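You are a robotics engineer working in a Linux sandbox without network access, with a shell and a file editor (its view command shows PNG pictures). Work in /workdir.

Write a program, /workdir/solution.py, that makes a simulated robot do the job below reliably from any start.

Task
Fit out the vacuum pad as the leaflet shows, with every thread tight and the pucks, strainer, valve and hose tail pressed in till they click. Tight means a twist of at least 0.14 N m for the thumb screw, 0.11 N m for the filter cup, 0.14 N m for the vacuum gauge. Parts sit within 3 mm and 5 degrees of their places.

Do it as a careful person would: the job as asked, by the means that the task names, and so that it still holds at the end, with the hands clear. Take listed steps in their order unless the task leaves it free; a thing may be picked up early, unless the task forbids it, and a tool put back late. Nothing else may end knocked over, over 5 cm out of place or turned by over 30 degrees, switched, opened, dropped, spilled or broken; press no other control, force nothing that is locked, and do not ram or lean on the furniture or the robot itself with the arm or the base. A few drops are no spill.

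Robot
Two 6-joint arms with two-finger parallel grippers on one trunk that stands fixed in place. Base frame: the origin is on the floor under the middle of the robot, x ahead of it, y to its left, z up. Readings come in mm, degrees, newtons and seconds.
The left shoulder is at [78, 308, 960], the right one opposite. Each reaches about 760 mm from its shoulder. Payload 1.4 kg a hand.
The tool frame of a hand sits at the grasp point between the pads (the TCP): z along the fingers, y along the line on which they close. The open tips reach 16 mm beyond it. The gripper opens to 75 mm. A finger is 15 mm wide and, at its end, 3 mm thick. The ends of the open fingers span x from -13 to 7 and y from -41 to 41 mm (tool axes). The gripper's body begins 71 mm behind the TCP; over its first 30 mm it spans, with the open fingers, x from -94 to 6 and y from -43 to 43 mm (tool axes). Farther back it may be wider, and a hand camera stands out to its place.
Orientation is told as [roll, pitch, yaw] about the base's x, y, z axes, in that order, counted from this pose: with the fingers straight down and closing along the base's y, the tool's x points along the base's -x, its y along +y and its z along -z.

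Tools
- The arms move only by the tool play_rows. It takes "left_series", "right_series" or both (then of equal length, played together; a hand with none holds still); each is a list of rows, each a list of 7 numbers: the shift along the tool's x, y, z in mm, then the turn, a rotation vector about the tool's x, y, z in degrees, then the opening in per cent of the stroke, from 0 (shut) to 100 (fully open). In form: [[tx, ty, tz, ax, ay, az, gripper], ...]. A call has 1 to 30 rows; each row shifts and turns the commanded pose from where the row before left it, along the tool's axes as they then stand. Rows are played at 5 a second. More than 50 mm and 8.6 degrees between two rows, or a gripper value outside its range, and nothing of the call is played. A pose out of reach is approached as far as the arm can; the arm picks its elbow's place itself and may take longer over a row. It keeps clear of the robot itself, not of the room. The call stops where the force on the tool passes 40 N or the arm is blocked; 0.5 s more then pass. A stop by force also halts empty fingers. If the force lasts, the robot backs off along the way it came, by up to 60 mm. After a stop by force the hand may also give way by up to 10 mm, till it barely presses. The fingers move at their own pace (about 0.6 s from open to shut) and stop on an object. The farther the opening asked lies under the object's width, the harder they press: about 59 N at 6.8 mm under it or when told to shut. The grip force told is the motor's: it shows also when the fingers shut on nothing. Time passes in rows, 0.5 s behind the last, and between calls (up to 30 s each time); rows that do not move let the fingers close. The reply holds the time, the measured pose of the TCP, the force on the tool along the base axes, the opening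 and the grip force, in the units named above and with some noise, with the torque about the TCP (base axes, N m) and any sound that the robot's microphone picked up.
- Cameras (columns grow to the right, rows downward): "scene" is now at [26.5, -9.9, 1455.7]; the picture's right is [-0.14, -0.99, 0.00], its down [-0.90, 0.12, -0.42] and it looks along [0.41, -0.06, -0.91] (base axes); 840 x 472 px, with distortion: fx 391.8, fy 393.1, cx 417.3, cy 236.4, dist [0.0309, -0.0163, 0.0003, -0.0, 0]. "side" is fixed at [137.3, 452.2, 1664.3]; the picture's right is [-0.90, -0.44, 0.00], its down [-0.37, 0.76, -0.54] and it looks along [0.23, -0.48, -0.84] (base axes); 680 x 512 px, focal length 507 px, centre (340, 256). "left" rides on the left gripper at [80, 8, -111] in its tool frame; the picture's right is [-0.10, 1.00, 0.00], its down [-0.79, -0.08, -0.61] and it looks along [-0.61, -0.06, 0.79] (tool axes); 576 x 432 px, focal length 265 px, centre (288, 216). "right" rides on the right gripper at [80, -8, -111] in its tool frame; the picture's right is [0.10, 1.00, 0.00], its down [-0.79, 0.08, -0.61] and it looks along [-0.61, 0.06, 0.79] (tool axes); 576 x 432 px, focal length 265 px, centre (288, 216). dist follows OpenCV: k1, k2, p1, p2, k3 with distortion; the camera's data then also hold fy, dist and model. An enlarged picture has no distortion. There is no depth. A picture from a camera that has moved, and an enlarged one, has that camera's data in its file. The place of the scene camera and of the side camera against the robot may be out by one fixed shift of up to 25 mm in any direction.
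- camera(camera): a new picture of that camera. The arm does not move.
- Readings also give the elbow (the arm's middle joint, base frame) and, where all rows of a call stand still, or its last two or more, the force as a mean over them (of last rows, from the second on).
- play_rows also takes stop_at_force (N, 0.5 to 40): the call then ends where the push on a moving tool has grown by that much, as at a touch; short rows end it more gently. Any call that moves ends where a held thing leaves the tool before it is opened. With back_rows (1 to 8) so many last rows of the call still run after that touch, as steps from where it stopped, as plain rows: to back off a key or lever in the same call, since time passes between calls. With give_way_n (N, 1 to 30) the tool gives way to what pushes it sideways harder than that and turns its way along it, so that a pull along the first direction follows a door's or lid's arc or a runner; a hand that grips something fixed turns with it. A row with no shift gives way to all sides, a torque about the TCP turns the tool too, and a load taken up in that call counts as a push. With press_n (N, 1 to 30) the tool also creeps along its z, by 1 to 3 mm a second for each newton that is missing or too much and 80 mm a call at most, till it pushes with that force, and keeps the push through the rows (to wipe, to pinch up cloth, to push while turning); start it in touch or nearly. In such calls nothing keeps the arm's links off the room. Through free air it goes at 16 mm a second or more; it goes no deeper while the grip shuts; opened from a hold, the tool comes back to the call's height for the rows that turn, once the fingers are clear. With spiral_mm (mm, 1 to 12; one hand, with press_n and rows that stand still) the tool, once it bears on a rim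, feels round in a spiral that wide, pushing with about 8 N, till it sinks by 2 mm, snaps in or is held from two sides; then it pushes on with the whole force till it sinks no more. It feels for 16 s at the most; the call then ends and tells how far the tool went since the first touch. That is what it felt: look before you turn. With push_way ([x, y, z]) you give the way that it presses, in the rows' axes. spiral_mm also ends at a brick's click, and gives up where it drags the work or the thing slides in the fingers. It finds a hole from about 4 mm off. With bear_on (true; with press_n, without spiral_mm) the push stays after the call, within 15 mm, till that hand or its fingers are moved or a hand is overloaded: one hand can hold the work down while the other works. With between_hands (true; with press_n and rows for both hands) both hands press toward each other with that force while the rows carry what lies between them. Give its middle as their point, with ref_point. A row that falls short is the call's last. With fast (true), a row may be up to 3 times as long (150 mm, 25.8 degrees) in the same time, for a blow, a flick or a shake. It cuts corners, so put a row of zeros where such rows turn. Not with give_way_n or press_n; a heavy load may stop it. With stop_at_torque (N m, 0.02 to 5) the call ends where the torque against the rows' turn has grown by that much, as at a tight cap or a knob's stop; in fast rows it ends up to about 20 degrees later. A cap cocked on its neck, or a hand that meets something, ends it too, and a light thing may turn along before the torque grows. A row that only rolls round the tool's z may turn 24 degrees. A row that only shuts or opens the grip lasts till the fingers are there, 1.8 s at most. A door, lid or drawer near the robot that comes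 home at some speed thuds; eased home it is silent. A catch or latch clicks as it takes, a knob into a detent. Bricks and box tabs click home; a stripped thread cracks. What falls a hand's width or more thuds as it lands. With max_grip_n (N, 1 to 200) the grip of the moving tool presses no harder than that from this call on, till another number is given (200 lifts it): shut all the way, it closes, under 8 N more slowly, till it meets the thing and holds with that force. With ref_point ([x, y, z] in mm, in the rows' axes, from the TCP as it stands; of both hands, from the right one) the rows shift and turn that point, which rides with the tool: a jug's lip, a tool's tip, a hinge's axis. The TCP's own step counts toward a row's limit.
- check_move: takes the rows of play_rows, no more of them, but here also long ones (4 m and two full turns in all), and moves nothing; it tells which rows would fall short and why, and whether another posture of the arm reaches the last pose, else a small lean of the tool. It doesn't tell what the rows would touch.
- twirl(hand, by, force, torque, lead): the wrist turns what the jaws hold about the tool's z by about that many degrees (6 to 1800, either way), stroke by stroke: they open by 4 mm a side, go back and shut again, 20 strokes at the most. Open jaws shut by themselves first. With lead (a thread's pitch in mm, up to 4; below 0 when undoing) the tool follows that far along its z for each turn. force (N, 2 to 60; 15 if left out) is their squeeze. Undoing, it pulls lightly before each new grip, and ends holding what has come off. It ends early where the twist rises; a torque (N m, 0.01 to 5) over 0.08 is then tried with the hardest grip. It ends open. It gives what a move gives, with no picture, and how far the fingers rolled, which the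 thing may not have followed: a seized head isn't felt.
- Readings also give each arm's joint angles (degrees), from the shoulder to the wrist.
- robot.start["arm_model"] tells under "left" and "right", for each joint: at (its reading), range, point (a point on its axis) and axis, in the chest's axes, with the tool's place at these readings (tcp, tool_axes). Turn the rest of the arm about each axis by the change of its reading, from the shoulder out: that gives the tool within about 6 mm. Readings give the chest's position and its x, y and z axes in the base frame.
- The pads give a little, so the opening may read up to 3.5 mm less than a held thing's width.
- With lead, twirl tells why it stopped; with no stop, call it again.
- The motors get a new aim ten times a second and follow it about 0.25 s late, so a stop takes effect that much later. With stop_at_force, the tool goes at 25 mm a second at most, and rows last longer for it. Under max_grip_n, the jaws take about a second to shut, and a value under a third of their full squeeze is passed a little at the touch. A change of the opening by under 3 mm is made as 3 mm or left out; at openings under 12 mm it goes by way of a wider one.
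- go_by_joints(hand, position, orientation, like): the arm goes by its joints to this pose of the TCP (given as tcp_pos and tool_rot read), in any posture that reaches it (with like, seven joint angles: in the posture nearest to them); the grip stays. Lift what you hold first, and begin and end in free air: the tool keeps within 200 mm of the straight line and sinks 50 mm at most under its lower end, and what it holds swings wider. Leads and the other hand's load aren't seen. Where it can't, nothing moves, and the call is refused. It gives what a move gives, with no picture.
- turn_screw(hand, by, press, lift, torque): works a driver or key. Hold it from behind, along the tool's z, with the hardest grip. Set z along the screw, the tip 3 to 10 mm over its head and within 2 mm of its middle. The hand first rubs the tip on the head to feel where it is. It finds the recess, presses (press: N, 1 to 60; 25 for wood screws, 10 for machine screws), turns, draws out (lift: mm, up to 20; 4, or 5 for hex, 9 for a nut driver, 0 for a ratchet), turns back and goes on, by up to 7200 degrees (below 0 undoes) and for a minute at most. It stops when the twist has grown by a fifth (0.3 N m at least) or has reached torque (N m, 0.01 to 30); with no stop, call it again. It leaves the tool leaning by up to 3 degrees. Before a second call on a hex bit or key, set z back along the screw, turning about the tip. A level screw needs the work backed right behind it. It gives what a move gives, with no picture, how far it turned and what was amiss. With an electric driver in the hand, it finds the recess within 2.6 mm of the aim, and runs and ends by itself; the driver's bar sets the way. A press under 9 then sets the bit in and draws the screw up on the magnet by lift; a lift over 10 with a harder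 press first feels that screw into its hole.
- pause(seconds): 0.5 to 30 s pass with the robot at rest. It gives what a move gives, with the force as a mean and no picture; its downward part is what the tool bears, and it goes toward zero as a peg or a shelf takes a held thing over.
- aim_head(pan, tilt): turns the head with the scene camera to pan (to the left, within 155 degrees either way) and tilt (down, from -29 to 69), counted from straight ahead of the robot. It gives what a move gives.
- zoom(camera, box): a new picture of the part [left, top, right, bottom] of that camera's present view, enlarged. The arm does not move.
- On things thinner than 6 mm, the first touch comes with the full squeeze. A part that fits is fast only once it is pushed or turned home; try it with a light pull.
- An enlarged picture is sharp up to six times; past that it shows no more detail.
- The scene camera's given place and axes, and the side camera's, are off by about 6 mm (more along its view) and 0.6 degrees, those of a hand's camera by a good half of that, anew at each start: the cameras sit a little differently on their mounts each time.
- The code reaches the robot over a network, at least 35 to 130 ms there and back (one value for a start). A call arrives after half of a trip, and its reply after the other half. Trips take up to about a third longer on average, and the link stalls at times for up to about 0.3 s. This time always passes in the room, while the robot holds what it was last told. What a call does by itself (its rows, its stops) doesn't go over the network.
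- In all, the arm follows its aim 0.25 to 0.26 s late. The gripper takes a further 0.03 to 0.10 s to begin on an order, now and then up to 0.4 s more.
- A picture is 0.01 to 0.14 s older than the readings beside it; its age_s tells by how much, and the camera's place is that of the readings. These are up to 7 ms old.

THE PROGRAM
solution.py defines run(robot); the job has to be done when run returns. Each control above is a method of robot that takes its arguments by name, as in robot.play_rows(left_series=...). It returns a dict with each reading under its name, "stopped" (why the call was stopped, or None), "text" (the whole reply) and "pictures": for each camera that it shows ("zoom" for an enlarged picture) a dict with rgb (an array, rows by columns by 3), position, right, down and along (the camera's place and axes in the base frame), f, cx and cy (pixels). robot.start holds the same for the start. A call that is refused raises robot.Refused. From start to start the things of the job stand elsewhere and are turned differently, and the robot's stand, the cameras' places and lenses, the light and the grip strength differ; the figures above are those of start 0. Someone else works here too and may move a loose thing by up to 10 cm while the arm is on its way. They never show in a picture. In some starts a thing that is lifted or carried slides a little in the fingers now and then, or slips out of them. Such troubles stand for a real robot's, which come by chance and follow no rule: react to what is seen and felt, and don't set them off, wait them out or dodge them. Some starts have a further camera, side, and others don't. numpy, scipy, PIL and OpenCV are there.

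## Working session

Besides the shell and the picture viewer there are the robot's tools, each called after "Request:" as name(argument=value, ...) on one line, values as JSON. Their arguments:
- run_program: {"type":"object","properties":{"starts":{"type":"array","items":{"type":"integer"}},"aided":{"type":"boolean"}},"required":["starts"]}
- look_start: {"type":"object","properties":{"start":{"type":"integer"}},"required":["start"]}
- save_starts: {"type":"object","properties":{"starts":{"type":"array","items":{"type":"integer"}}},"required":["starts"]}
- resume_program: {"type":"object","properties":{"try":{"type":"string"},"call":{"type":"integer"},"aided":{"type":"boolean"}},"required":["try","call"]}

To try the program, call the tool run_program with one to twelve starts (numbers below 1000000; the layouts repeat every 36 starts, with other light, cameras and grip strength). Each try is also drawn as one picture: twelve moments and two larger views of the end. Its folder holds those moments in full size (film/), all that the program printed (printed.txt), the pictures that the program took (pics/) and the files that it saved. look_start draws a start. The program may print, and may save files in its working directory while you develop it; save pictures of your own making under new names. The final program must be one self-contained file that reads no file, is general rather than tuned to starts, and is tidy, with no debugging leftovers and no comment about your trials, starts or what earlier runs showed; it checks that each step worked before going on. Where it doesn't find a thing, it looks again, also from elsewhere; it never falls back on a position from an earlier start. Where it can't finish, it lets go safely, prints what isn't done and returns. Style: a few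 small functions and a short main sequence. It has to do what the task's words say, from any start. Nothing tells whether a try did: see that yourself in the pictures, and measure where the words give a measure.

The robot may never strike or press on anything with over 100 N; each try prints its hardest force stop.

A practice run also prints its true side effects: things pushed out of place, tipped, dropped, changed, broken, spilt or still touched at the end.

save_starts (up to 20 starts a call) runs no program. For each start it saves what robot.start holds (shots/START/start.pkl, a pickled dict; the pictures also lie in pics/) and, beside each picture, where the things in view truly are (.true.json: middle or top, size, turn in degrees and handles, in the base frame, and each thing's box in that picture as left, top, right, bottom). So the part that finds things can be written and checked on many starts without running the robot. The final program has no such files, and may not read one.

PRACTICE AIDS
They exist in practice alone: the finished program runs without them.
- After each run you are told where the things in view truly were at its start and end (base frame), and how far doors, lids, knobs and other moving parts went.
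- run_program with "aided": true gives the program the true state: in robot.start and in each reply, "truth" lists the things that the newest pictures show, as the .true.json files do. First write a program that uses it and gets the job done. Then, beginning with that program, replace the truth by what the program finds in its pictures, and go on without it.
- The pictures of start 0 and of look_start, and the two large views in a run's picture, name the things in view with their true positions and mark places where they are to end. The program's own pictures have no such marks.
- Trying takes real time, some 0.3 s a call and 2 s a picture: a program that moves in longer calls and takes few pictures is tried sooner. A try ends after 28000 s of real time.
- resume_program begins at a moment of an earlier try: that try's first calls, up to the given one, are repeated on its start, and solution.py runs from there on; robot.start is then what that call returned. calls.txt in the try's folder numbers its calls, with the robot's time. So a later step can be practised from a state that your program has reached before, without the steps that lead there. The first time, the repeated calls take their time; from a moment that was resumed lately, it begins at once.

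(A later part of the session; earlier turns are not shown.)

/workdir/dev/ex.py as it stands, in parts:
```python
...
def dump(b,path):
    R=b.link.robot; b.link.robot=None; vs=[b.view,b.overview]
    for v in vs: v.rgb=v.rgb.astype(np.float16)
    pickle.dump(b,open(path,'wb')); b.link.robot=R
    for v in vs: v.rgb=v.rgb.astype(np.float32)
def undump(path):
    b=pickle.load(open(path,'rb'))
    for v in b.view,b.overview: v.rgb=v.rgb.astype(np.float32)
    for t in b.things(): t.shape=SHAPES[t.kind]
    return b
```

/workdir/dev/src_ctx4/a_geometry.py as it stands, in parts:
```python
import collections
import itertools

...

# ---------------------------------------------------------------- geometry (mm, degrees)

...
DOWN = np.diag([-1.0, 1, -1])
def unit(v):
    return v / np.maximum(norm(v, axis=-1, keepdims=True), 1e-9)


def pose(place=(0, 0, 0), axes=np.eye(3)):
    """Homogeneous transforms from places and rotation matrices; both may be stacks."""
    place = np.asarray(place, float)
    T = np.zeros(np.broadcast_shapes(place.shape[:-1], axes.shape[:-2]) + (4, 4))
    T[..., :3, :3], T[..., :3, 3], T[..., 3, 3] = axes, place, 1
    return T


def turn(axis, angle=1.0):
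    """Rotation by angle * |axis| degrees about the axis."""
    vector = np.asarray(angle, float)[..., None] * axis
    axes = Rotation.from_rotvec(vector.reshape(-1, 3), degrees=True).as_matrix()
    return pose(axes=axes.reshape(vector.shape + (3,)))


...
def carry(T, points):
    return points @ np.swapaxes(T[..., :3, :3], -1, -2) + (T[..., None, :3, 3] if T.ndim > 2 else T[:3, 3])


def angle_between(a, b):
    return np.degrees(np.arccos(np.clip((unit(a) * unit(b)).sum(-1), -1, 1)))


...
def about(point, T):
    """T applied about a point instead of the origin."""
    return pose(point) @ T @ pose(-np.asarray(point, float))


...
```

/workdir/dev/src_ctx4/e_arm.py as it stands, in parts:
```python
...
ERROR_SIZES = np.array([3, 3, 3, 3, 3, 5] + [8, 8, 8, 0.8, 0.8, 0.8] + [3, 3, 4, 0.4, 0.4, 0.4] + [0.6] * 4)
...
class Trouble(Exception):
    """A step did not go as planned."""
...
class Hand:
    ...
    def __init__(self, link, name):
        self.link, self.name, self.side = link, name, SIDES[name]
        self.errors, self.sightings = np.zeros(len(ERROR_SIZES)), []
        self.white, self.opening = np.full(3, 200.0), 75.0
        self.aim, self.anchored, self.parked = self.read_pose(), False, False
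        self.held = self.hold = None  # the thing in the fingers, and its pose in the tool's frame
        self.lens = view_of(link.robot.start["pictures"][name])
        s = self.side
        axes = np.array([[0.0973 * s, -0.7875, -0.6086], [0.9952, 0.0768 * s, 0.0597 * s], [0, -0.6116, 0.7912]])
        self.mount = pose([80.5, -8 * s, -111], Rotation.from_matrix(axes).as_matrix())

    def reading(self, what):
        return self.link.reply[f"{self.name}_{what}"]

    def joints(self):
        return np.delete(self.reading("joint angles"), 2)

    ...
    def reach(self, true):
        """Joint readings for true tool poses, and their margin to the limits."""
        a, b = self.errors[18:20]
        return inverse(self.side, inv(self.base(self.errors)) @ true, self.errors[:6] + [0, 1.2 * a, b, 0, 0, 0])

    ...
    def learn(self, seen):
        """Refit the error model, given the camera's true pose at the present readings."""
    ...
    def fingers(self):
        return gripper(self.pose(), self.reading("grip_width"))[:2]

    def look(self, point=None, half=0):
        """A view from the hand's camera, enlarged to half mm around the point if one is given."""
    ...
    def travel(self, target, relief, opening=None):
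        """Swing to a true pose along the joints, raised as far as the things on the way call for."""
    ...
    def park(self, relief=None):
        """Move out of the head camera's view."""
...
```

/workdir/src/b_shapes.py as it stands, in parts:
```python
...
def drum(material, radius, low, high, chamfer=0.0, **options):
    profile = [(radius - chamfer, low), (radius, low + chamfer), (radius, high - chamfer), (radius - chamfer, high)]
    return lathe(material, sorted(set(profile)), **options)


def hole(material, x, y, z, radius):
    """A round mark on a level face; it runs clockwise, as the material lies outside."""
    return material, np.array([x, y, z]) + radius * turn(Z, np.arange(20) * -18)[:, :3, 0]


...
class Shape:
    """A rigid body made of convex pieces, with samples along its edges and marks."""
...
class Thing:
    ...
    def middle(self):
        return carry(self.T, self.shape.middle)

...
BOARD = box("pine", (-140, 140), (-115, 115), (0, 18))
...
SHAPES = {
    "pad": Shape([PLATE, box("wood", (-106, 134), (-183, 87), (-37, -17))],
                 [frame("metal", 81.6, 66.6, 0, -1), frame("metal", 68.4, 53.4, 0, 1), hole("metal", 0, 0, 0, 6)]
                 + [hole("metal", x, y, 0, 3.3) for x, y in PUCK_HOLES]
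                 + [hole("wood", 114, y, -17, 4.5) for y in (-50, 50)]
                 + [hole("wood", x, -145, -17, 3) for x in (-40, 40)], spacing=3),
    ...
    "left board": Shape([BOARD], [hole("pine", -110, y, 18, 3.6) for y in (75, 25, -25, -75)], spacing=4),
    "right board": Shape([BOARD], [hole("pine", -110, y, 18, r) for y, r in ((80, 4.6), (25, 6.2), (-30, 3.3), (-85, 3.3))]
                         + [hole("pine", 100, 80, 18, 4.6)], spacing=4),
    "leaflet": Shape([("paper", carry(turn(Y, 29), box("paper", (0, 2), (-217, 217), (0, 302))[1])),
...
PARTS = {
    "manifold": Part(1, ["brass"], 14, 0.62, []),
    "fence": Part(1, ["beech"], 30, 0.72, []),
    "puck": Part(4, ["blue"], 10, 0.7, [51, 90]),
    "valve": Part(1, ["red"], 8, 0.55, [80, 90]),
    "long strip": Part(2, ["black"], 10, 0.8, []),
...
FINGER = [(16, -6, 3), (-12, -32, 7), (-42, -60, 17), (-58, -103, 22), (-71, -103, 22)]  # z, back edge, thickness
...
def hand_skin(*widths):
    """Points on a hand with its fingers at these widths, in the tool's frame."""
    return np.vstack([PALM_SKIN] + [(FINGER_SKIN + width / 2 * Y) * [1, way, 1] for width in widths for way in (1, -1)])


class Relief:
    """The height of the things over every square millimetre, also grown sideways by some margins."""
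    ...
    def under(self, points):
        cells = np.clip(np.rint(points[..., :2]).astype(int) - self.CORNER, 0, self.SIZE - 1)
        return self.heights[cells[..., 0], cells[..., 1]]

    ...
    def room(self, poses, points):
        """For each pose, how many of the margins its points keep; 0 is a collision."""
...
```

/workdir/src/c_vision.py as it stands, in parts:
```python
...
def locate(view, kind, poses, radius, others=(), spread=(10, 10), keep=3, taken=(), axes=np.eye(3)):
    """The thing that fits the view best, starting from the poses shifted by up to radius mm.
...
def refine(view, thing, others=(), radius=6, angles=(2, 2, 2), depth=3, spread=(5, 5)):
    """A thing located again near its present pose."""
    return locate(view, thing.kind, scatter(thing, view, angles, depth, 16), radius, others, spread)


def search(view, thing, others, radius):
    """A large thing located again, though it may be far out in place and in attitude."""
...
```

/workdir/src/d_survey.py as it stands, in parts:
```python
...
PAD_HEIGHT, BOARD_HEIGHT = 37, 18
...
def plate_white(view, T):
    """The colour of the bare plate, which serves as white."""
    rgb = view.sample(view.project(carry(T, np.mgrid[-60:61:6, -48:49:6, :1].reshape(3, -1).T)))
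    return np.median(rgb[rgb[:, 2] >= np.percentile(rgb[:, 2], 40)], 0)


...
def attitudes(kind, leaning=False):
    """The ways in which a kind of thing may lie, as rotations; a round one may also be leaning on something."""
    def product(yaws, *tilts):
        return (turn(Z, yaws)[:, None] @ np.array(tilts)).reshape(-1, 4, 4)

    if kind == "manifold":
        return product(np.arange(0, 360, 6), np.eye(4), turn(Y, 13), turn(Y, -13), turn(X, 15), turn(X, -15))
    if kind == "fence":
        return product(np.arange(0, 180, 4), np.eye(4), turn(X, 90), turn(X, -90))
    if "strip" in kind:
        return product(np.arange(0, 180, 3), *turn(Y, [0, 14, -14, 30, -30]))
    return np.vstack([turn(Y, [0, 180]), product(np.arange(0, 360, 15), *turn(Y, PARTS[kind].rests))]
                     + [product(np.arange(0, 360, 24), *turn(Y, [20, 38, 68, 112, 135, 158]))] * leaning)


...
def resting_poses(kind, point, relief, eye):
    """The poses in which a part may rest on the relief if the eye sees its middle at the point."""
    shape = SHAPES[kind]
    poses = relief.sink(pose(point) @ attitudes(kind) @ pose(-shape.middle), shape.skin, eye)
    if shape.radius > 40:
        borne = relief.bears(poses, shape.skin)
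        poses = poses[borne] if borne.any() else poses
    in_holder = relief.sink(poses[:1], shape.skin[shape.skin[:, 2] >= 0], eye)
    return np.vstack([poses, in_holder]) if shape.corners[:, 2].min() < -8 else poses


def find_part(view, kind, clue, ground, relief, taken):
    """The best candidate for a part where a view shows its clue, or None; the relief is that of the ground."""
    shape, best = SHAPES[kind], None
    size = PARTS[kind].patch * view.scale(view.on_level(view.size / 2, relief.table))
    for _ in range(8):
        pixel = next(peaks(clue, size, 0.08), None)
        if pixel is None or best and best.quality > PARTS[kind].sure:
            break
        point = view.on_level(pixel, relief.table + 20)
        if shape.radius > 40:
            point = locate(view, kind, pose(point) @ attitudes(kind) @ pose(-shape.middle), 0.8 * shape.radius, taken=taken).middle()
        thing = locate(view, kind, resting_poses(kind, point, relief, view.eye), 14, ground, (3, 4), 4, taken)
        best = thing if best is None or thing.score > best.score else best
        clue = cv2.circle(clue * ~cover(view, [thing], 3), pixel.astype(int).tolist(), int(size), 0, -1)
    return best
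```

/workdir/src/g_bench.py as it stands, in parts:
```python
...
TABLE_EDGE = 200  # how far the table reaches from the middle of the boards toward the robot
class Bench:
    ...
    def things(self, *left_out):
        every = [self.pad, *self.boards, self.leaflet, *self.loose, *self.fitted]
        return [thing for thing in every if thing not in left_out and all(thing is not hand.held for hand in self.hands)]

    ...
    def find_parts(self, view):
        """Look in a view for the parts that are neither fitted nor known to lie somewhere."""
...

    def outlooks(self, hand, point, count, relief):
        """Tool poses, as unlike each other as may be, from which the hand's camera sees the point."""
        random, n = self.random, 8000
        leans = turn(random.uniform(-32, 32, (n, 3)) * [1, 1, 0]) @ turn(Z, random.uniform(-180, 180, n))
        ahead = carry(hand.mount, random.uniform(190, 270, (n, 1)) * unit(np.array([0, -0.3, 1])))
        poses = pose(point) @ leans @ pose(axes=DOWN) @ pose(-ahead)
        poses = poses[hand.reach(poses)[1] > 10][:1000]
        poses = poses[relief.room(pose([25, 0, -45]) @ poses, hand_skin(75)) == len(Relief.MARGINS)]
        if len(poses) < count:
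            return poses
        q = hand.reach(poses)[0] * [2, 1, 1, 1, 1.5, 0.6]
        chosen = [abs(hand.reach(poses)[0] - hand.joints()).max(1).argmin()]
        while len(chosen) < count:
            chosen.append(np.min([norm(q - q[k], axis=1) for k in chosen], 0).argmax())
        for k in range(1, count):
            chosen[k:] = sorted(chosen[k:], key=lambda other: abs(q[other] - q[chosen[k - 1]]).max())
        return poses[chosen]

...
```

View /workdir/pics/m.png

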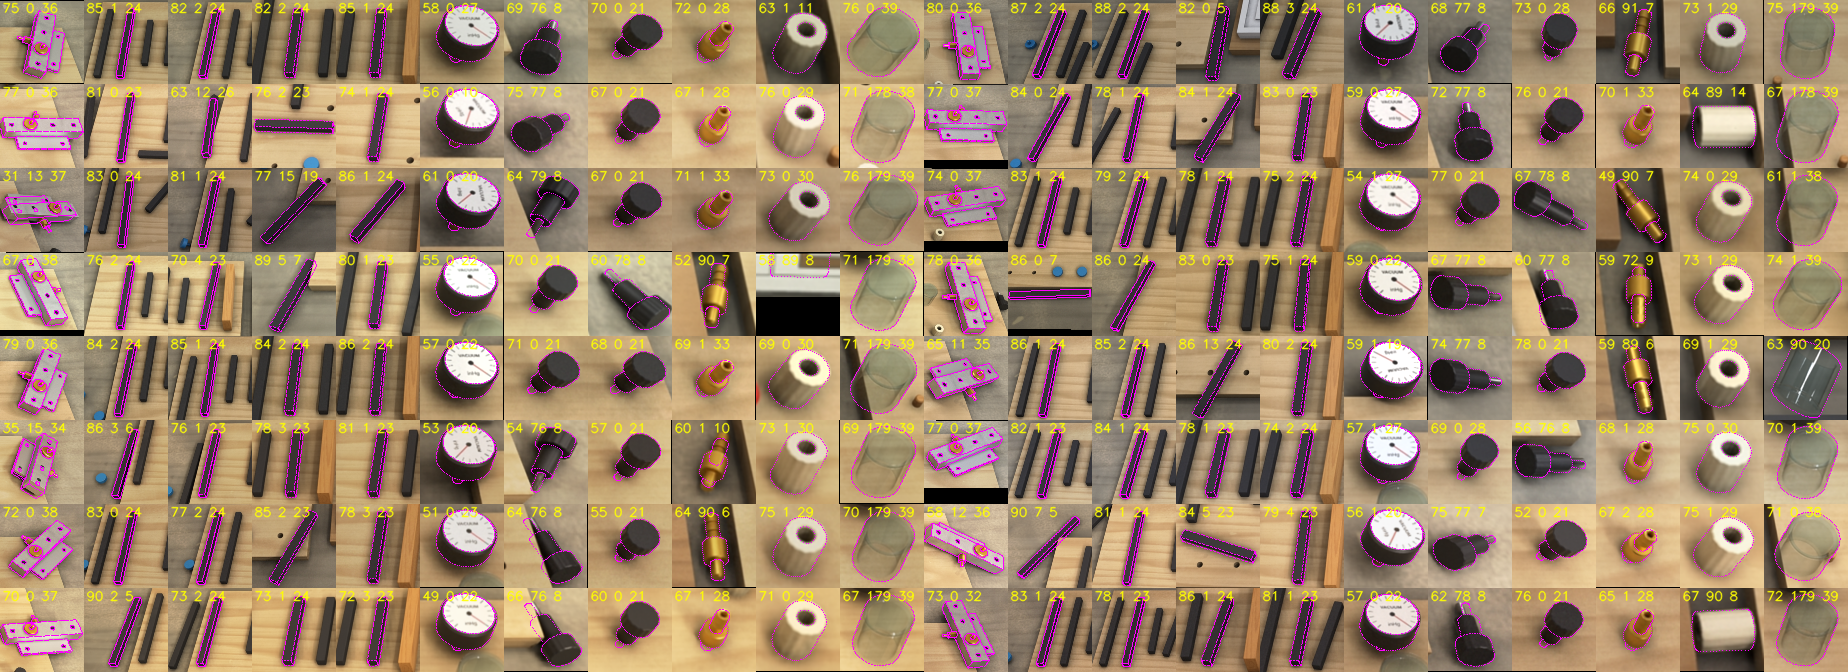

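```bash
cd /workdir && cat > src/f_plan.py <<'E'
# ---------------------------------------------------------------- choosing grasps

HOVER = 45  # how far above a grasp the hand arrives and leaves
RESTAGE = 10  # the cost of setting a part down to take it anew, on the scale of the costs below
ROOM_COSTS = np.array([np.inf, 9, 5, 2.5, 1, 0])
SPINS, HALF_TURNS = turn(Z, np.arange(0, 360, 15)), turn(np.vstack([np.zeros(3), Z, X, Y]), 180)
ROUND = {"puck": (4, 20), "strainer": (3.5, 19), "screw": (26, 22), "gauge": (21, 42), "hose tail": (7, 15),
         "valve": (23, 20), "cartridge": (17, 18), "cup": (28, 36)}  # height and width of the waist
Grips = collections.namedtuple("Grips", "T width cost")  # tool poses in a part's frame


def symmetries(kind):
    if kind == "cartridge":
        return np.vstack([SPINS, SPINS @ about(12 * Z, turn(X, 180))])
    return SPINS if kind in ROUND else HALF_TURNS[:{"manifold": 1, "fence": 2}.get(kind, 4)]


def waists(kind):
    """Where the fingers may close on a part: a frame whose y is their way, the width, a cost, the pitches about y."""
    shape, around, above = SHAPES[kind], np.arange(-180, 180, 10), np.arange(-50, 51, 10)
    if kind in ROUND:
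        height, width = ROUND[kind]
        ends = pose(shape.middle) @ turn(X, [90, -90])
        return [(pose(height * Z), width, 0, around)] + [(T, np.ptp(shape.corners[:, 2]), 3, [90]) for T in ends]
    if kind == "manifold":
        return [(pose([x, 0, 18]) @ T, 36, abs(x) / 15, above) for x in (-32, -20, 18, 30) for T in HALF_TURNS[:2]]
    if kind == "fence":
        return [(pose([x, 0, 27]), 16, abs(x) / 20, above) for x in range(-50, 51, 25)]
    places = shape.radius * np.array([-0.6, -0.3, 0, 0.3, 0.6])
    return [(pose(x * X) @ turn(X, roll) @ pose(2.5 * Z), width, abs(x) / 15, above)
            for x in places for roll, width in ((0, 12), (90, 13))]


@functools.cache
def grips_for(kind):
    """The grips on a part in which the fingers touch nothing of it but the waist."""
    found, profile = [], np.array(FINGER[::-1]).T
    for (frame, width, cost, pitches), (depth, risk), aside in itertools.product(
            waists(kind), ((2, 3), (4, 1), (7, 0.2), (11, 0)), (-3, 0, 3)):
        for T in frame @ turn(Y, pitches) @ pose(axes=DOWN) @ pose([aside, 0, depth - 16]):
            x, y, z = carry(inv(T), SHAPES[kind].skin).T
            if not ((z < 18) & (x < 8) & (x > np.interp(z, *profile[:2]) - 2) & (abs(y) > width / 2 + 0.5)).any():
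                found.append((T, width, cost + risk + abs(aside) / 3))
    return Grips(*map(np.array, zip(*found)))


def hover(tools, height=HOVER):
    """Tool poses drawn back upward in the plane of the fingers."""
    across = tools[..., :3, 1]
    return pose(height * unit(Z - across * across[..., 2:])) @ tools


def tool_costs(hand, tools, widths, relief):
    """How awkward each tool pose is with the fingers at these widths; infinite where it can't be taken."""
    margin = np.minimum(hand.reach(tools)[1], hand.reach(hover(tools))[1] + 2)
    points, fine = hand_skin(*widths), np.flatnonzero(margin > 1)
    fine = fine[relief.room(tools[fine], points[ConvexHull(points).vertices[::2]]) > 0]
    costs = np.full(len(tools), np.inf)
    costs[fine] = ROOM_COSTS[relief.room(tools[fine], points)] + 14 / (margin[fine] + 1)
    return costs + (angle_between(tools[:, :3, 2], -Z) / 25) ** 2


def ways(hand, kind, grips, places, relief, slack, slant=0.36):
    """For each place of a part and each grip, the cost and the tool pose of the best way to have it there.

    The fingers open by slack, and their way may be out of level by slant."""
    held = symmetries(kind)[:, None] @ grips.T
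    rise = np.tensordot(places[:, 2, :3], held[..., :3, 1:3], (1, 2))
    place, spin, grip = np.nonzero((abs(rise[..., 0]) < slant) & (rise[..., 1] < -0.3) & np.isfinite(grips.cost))
    costs = np.full(rise.shape[:3], np.inf)
    for width in np.unique(grips.width[grip]):
        index = tuple(column[grips.width[grip] == width] for column in (place, spin, grip))
        tools = places[index[0]] @ held[index[1:]]
        costs[index] = tool_costs(hand, tools, (width, width + slack), relief) + 8 * abs(tools[:, 2, 1])
    return costs.min(1), lambda place, grip: places[place] @ held[costs[place, :, grip].argmin(), grip]


def levelled(thing):
    """A part's pose; a round one is spun about its axis until its y is level."""
    if thing.kind not in ROUND:
        return thing.T
    x, y, z = thing.T[:3, 2]
    return pose(thing.T[:3, 3]) @ turn(Z, np.degrees(np.arctan2(y, x))) @ turn(Y, np.degrees(np.arccos(min(z, 1))))


def lay_downs(kind):
    """Ways to set a part down: its attitude as the fingers open, the one it comes to rest in, and how far that is."""
    if "strip" in kind:
        return [(turn(X, roll), np.eye(4), abs(roll)) for roll in (0, 30, -30)]
    if kind not in ROUND:
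        return [(np.eye(4), np.eye(4), 0)]
    rests = PARTS[kind].rests + [0] * (kind in ("cartridge", "cup"))
    return [(turn(Y, rest + extra), turn(Y, rest), abs(extra)) for rest in rests for extra in (0, 12)]


class Route:
    """The ways of a part to its goal, straight or by way of a free spot where it is taken anew."""

    def __init__(self, hands, kind, goal, relief, spots):
        self.hands, self.kind, self.goal, self.relief, self.spots = hands, kind, goal, relief, spots

    def straight(self, hand, grips):
        """For each grip the cost of ending at the goal, and a function that gives the tool pose there."""
        if self.goal is None:
            return np.full(len(grips.T), np.inf), None
        costs, tool = ways(hand, self.kind, grips, self.goal[None], self.relief, 7, 0.1)
        slant = angle_between(grips.T[:, :3, 2], -Z)
        return costs[0] + (np.minimum(slant, 180 - slant) / 22) ** 2, lambda grip: tool(0, grip)

    @functools.cached_property
    def stops(self):
        """Poses in which the part may be set down, those it then rests in, and the cost of going on from there."""
        shape, grips, downs, rests, costs = SHAPES[self.kind], grips_for(self.kind), [], [], []
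        moves = (pose(self.spots)[:, None] @ turn(Z, np.arange(0, 360, 30))).reshape(-1, 4, 4)
        for *attitude, fall in lay_downs(self.kind):
            down, rest = (moves @ pose(-carry(T, shape.middle) * [1, 1, 0] - carry(T, shape.corners)[:, 2].min() * Z) @ T
                          for T in attitude)
            ground = self.relief.under(carry(rest, shape.skin)) - moves[:, None, 2, 3:]
            flat = (ground[..., -1].max(1) < 2) & ((ground[..., 0] > -2).mean(1) > 0.8)
            downs.append(pose(Z) @ down[flat]), rests.append(rest[flat]), costs.append(np.full(flat.sum(), fall / 6))
        downs, rests, costs = map(np.concatenate, (downs, rests, costs))
        unique, index = np.unique(rests.round(3), axis=0, return_inverse=True)
        onward = 3 * RESTAGE + angle_between(unique[:, :3, 2], Z) / 8 + norm(abs(unique[:, :2, 3]) - [370, 300], axis=1) / 40
        for hand in self.hands:
            ending = grips.cost + self.straight(hand, grips)[0]
            best = np.argsort(ending)[:90]
            wanted = Grips(grips.T[best], grips.width[best], ending[best])
            onward = np.minimum(onward, (ways(hand, self.kind, wanted, unique, self.relief, 12)[0] + wanted.cost).min(1))
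        return downs, rests, RESTAGE + costs + onward[index.ravel()]

    def by_stop(self, hand, grips):
        """For each grip the cost of the way by a stop, and a function that gives the tool pose and the rest there."""
        downs, rests, onward = self.stops
        costs, tool = ways(hand, self.kind, grips, downs, self.relief, 7, 0.9 if "strip" in self.kind else 0.36)
        costs = costs + onward[:, None]
        return costs.min(0, initial=np.inf), lambda grip: (tool(costs[:, grip].argmin(), grip), rests[costs[:, grip].argmin()])

    def grasp(self, thing, relief, random):
        """The best way to take a part up: its cost, the hand, the tool pose, the width and the opening; or None."""
        grips, place, starts = grips_for(self.kind), levelled(thing)[None], []
        for hand, slack in itertools.product(self.hands, (16, 7)):
            costs, tool = ways(hand, self.kind, grips, place, relief, slack)
            starts.append((hand, slack, costs[0] + grips.cost + 20 / slack + random.uniform(0, 0.6, len(grips.T)), tool))
        onward = {hand: self.straight(hand, grips)[0] for hand in self.hands}
        least = {hand: np.min([costs for other, _, costs, _ in starts if other is hand], 0) for hand in self.hands}
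        direct = min((least[hand] + onward[hand]).min() for hand in self.hands)
        for hand in self.hands:
            if least[hand].min() + RESTAGE + 8 < direct:
                best = np.argsort(least[hand] + 100 * np.maximum(least[hand] - least[hand].min() - 14, 0))[:120]
                wanted = Grips(grips.T[best], grips.width[best], least[hand][best])
                onward[hand][best] = np.minimum(onward[hand][best], self.by_stop(hand, wanted)[0])
        hand, slack, costs, tool = min(starts, key=lambda start: (start[2] + onward[start[0]]).min())
        grip = (costs + onward[hand]).argmin()
        cost, width = costs[grip] + onward[hand][grip], grips.width[grip]
        return Grasp(cost, hand, tool(0, grip), width, width + slack) if np.isfinite(cost) else None


Grasp = collections.namedtuple("Grasp", "cost hand tool width opening")


E
python3 - <<'E'
def sub(f,a,b,n=1):
    s=open(f).read(); assert s.count(a)>=1,(f,a); open(f,'w').write(s.replace(a,b,n))
sub('src/a_geometry.py','import itertools','import functools\nimport itertools')
f='src/d_survey.py'
sub(f,'''np.eye(4), turn(Y, 13), turn(Y, -13), turn(X, 15), turn(X, -15))''','''np.eye(4), *turn(turn(Z, np.arange(0, 360, 45))[:, :3, 0], 13))''')
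sub(f,'''    if shape.radius > 40:
        borne''','''    if "strip" in kind:
        borne''')
sub(f,'''            point = locate(view, kind, pose(point) @ attitudes(kind) @ pose(-shape.middle), 0.8 * shape.radius, taken=taken).middle()
''','''            anchor, radius = (np.array([-28, 0, 30]), 16) if kind == "manifold" else (shape.middle, 0.8 * shape.radius)
            point = locate(view, kind, pose(point) @ attitudes(kind) @ pose(-anchor), radius, keep=5, taken=taken).middle()
''')
sub('src/b_shapes.py','''    "right board": Shape([BOARD], [hole("pine", -110, y, 18, r) for y, r in ((80, 4.6), (25, 6.2), (-30, 3.3), (-85, 3.3))]
''','''    "right board": Shape([BOARD, drum("beech", 3.5, 18, 29, at=pose([-11, 81, 0]), sides=8)],
                         [hole("pine", -110, y, 18, r) for y, r in ((80, 4.6), (25, 6.2), (-30, 3.3), (-85, 3.3))]
''')
f='src/g_bench.py'
s=open(f).read()
i=s.index('    def outlooks')
s=s[:i]+'''    def spots(self, relief, keep_out=0):
        """A few free, level places within easy reach, at least keep_out to the side of the pad's middle."""
        grid = np.mgrid[self.centre[0] - TABLE_EDGE + 60:560:20, -560:561:20, :1].reshape(3, -1).T
        disc = np.vstack([radius * SPINS[:, :3, 0] for radius in (0, 12, 24, 36)])
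        heights = relief.under(grid[:, None] + disc)
        grid[:, 2] = heights[:, 0, 0]
        level = (heights[..., -1].max(1) - heights[..., 0].min(1) < 2) & (grid[:, 2] < self.table + PAD_HEIGHT + 2)
        grid = grid[level & (abs(grid[:, 1] - self.pad.middle()[1]) >= keep_out) & (abs(grid[:, 1] - self.centre[1]) < 520)]
        chosen = []
        for aim in itertools.product((330, 430), (-430, -280, -130, 130, 280, 430), [0]):
            chosen += [norm((grid - aim)[:, :2], axis=1).argmin()] if len(grid) else []
        return grid[np.unique(chosen).astype(int)]

    def outlooks(self, hand, point, distances, lean, relief):
        """Some tool poses from which the hand's camera sees the point."""
        random, n = self.random, 6000
        leans = turn(random.uniform(-lean, lean, (n, 3)) * [1, 1, 0]) @ turn(Z, random.uniform(-180, 180, n))
        ahead = carry(hand.mount, random.uniform(*distances, (n, 1)) * unit(np.array([0, -0.3, 1])))
        poses = pose(point) @ leans @ pose(axes=DOWN) @ pose(-ahead)
        poses = poses[hand.reach(poses)[1] > 8][:800]
        return poses[relief.room(pose([10, 0, -25]) @ poses, hand_skin(75)) == len(Relief.MARGINS)]

    def tour(self, hand, point, count, relief):
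        """Outlooks on a point that are as unlike each other as may be, in a handy order."""
        poses = self.outlooks(hand, point, (190, 270), 32, relief)
        if len(poses) < count:
            return poses
        q = hand.reach(poses)[0] * [2, 1, 1, 1, 1.5, 0.6]
        chosen = [abs(hand.reach(poses)[0] - hand.joints()).max(1).argmin()]
        while len(chosen) < count:
            chosen.append(np.min([norm(q - q[k], axis=1) for k in chosen], 0).argmax())
        for k in range(1, count):
            chosen[k:] = sorted(chosen[k:], key=lambda other: abs(q[other] - q[chosen[k - 1]]).max())
        return poses[chosen]

    def calibrate(self, hand, board):
        """Learn the arm's errors from its camera's views of the pad and of the board on its side."""
        relief = Relief(self.things(), self.table + 85)
        for _ in range(3):
            hand.forget()
            misses = []
            for fixture, count in (self.pad, 8), (board, 3):
                for target in self.tour(hand, fixture.middle() + 15 * Z, count, relief):
                    hand.travel(target, relief)
                    view, seen = hand.look(), Thing(fixture.kind, fixture.T)
                    if len(hand.sightings) < 4:
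                        view.white = plate_white(view, self.pad.T)
                        seen = search(view, seen, hand.fingers(), 55)
                    seen = refine(view, seen, hand.fingers(), 18, 3, 8, (10, 10))
                    misses.append(norm(seen.middle() - fixture.middle()))
                    if seen.quality > 0.6 and (len(hand.sightings) < 4 or misses[-1] < 12):
                        hand.learn(fixture.T @ inv(seen.T) @ view.C)
                        if fixture is self.pad:
                            hand.white = 350 * unit(plate_white(view, seen.T))
            note("calibrated", hand.name, np.array(misses), len(hand.sightings))  # DEBUG
            if len(hand.sightings) > 6 and np.median(misses[4:]) < 5:
                return hand.park(relief)
        raise Trouble(f"the {hand.name} hand's camera does not make out the pad")

    def use(self, hand):
        """Get the other arm out of the way."""
        for other in self.hands:
            if other is not hand and not other.parked:
                other.park(self.relief())

    def visit(self, hand, thing):
        """A close view of a thing, from as steeply above as the hand can get."""
        relief, point = self.relief(), thing.middle()
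        poses = self.outlooks(hand, point, 150 + thing.shape.radius + np.array([0, 40]), 55, relief)
        if not len(poses):
            raise Trouble(f"the {thing.kind} is out of the {hand.name} hand's sight")
        slant = angle_between((poses @ hand.mount)[:, :3, 3] - point, Z)
        self.use(hand)
        hand.travel(poses[(np.maximum(slant, 22) + abs(hand.reach(poses)[0] - hand.joints()).max(1) / 6).argmin()], relief, 60)
        return hand.look(point, thing.shape.radius + 28)

    def around(self, hand, thing):
        """What may hide a thing from the hand's camera."""
        near = [other for other in self.things(thing, self.leaflet)
                if norm(other.middle() - thing.middle()) < other.shape.radius + thing.shape.radius + 15]
        return hand.fingers() + near


'''
open(f,'w').write(s)
sub('src/e_arm.py','''        self.errors, self.sightings = np.zeros(len(ERROR_SIZES)), []
''','''        self.forget()
''')
sub('src/e_arm.py','''    def reading(self, what):''','''    def forget(self):
        self.errors, self.sightings = np.zeros(len(ERROR_SIZES)), []

    def reading(self, what):''')
sub('src/a_geometry.py','''# ---------------------------------------------------------------- geometry''','''def note(*words):  # DEBUG
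    print(*[round(float(w), 2) if isinstance(w, (float, np.floating)) else w for w in words], file=LOG[0], flush=True)  # DEBUG
LOG = [None]  # DEBUG
def shot(*args, **options): SHOT[0](*args, **options)  # DEBUG
SHOT = [lambda *args, **options: None]  # DEBUG
# ---------------------------------------------------------------- geometry''')
E
python3 build.py; cat > dev/p1.py <<'E'
from ex import *
SE={'manifold':pose([0,-109,-17]),'screw':pose([40,-145,-7]),'puck':pose([38,-27,4]),'strainer':pose([0,0,4]),'long strip':pose([0,-60,3.5]),'short strip':pose([75,0,3.5])@turn(Z,90),'fence':pose([114,0,-13])@turn(Z,90),'cartridge':pose([-28,-109,17]),'cup':pose([-28,-109,11]),'gauge':pose([22,-109,11]),'hose tail':pose([-67,-109,11]),'valve':pose([66.5,-109,11])}
for s in map(int,sys.argv[1:]):
    b=undump(f'dev/ck/b{s}.pkl'); b.loose=[]; b.find_parts(b.view); dump(b,f'dev/ck/d{s}.pkl'); T0=b.pad.T; tx=min(T0[0,3],max(360,b.centre[0]-200-45+106)); b.pad.T=pose((tx-T0[0,3])*X)@T0; T1=b.pad.T; out=[]; t00=time.process_time()
    for kind,G in SE.items():
        for th in [t for t in b.loose if t.kind==kind]:
            b.pad.T=T1; rel=b.relief(th); R=Route(b.hands,kind,T1@G,rel,b.spots(rel)); swept=abs(th.middle()[1]-b.pad.middle()[1])<140 and th.middle()[0]<T0[0,3]
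            if swept: b.pad.T=T0; rel=b.relief(th)
            t0=time.process_time(); g=R.grasp(th,rel,b.random); tilt=angle_between(th.T[:3,2],Z)
            if g is None: out.append(f'{kind}/{tilt:.0f} NONE {(th.middle()-b.centre).round()}')
            else:
                gr=Grips((inv(th.T)@g.tool)[None],np.array([g.width]),np.zeros(1)); d=R.straight(g.hand,gr)[0][0]
                if g.cost>13 or tilt>10: out.append(f'{kind}/{tilt:.0f} {g.hand.name[0]} {g.cost:.0f} d{d:.0f} t{angle_between(g.tool[:3,2],-Z):.0f}'+' end'*int(kind in ROUND and g.width!=ROUND[kind][1])+' SW'*int(swept))
            b.loose.remove(th)
        b.fitted.append(Thing(kind,T1@G@pose(-4*Z*(kind!='manifold'))))
    print(s,round(time.process_time()-t00),'s drag',round(T0[0,3]-tx),' | '.join(out))
E
export OMP_NUM_THREADS=1; (python3 dev/p1.py 0 1 2 3 4 5 6 7 > /tmp/a.txt 2>&1 & python3 dev/p1.py 8 9 10 11 12 13 14 15 > /tmp/b.txt 2>&1; wait); cat /tmp/a.txt /tmp/b.txt
```

```text
0 7 s drag 107 screw/77 r 14 d4 t47 | strainer/178 NONE [-127. -123.    8.]
1 22 s drag 124 screw/77 r 16 d7 t37 | puck/179 l 42 dinf t21 | puck/179 l 35 dinf t39 | short strip/1 NONE [-103.  156.    6.] | cup/179 l 30 dinf t49 | gauge/1 NONE [ 234. -288.   21.] | hose tail/91 r 42 dinf t30 end
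2 19 s drag 107 screw/77 r 11 d6 t37 | long strip/13 l 4 d1 t3 | cup/179 r 30 dinf t49
3 18 s drag 125 manifold/0 NONE [  99. -332.   38.] | screw/77 r 10 d4 t47 | puck/179 l 38 dinf t29 | cartridge/89 r 17 d11 t39 | cup/179 r 30 dinf t49
4 19 s drag 87 screw/79 r 19 d14 t19 | puck/52 l 6 d2 t32 | short strip/16 l 8 d2 t16 | cup/179 r 30 dinf t39
5 7 s drag 65 screw/78 r 11 d6 t38 | hose tail/90 NONE [ -99. -148.    7.]
6 13 s drag 118 manifold/1 r 17 dinf t20 | screw/78 r 10 d4 t48 | cartridge/90 NONE [198. -53.   9.] | cup/179 r 30 dinf t49 | hose tail/90 NONE [ -69. -147.    7.]
7 8 s drag 86 screw/77 NONE [-157. -360.    9.] | screw/77 NONE [  34. -415.    9.] | puck/180 l 34 dinf t30 | long strip/0 l 17 d1 t0 | hose tail/73 NONE [  -6. -151.   10.] | valve/80 r 36 dinf t18 end
8 21 s drag 51 puck/179 l 37 dinf t19 | puck/89 l 28 dinf t11 | cup/180 r 30 dinf t50
9 8 s drag 0 manifold/12 r 16 dinf t4 | screw/77 r 11 d6 t37 | puck/51 NONE [-148.  391.    7.] | short strip/13 l 11 d4 t7 | cup/91 r 22 d14 t31 | hose tail/90 r 32 dinf t15 end
10 22 s drag 211 manifold/16 r 8 d2 t18 | screw/77 r 20 dinf t3 | puck/179 r 35 dinf t30 | puck/88 r 15 d6 t48 | strainer/178 NONE [-109. -127.    8.] | long strip/3 l 14 d1 t10 | cup/179 r 29 dinf t49
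11 8 s drag 130 screw/76 NONE [-159. -375.    9.] | puck/180 l 35 dinf t40 | puck/51 r 9 d2 t31
12 19 s drag 43 screw/77 NONE [ -92. -407.    9.] | cup/179 r 30 dinf t49 | hose tail/90 r 33 dinf t15 end
13 6 s drag 28 manifold/12 r 5 d0 t12 | screw/77 r 11 d6 t37 | puck/1 NONE [-152.  340.    8.]
14 21 s drag 116 screw/77 r 22 d6 t39 | cup/179 r 30 dinf t50 | valve/81 r 31 dinf t9 end
15 20 s drag 116 screw/78 r 11 d6 t38 | puck/179 l 38 dinf t30 | cartridge/91 r 18 d11 t41 | cup/179 r 31 dinf t49 | valve/90 r 29 dinf t15 end
```

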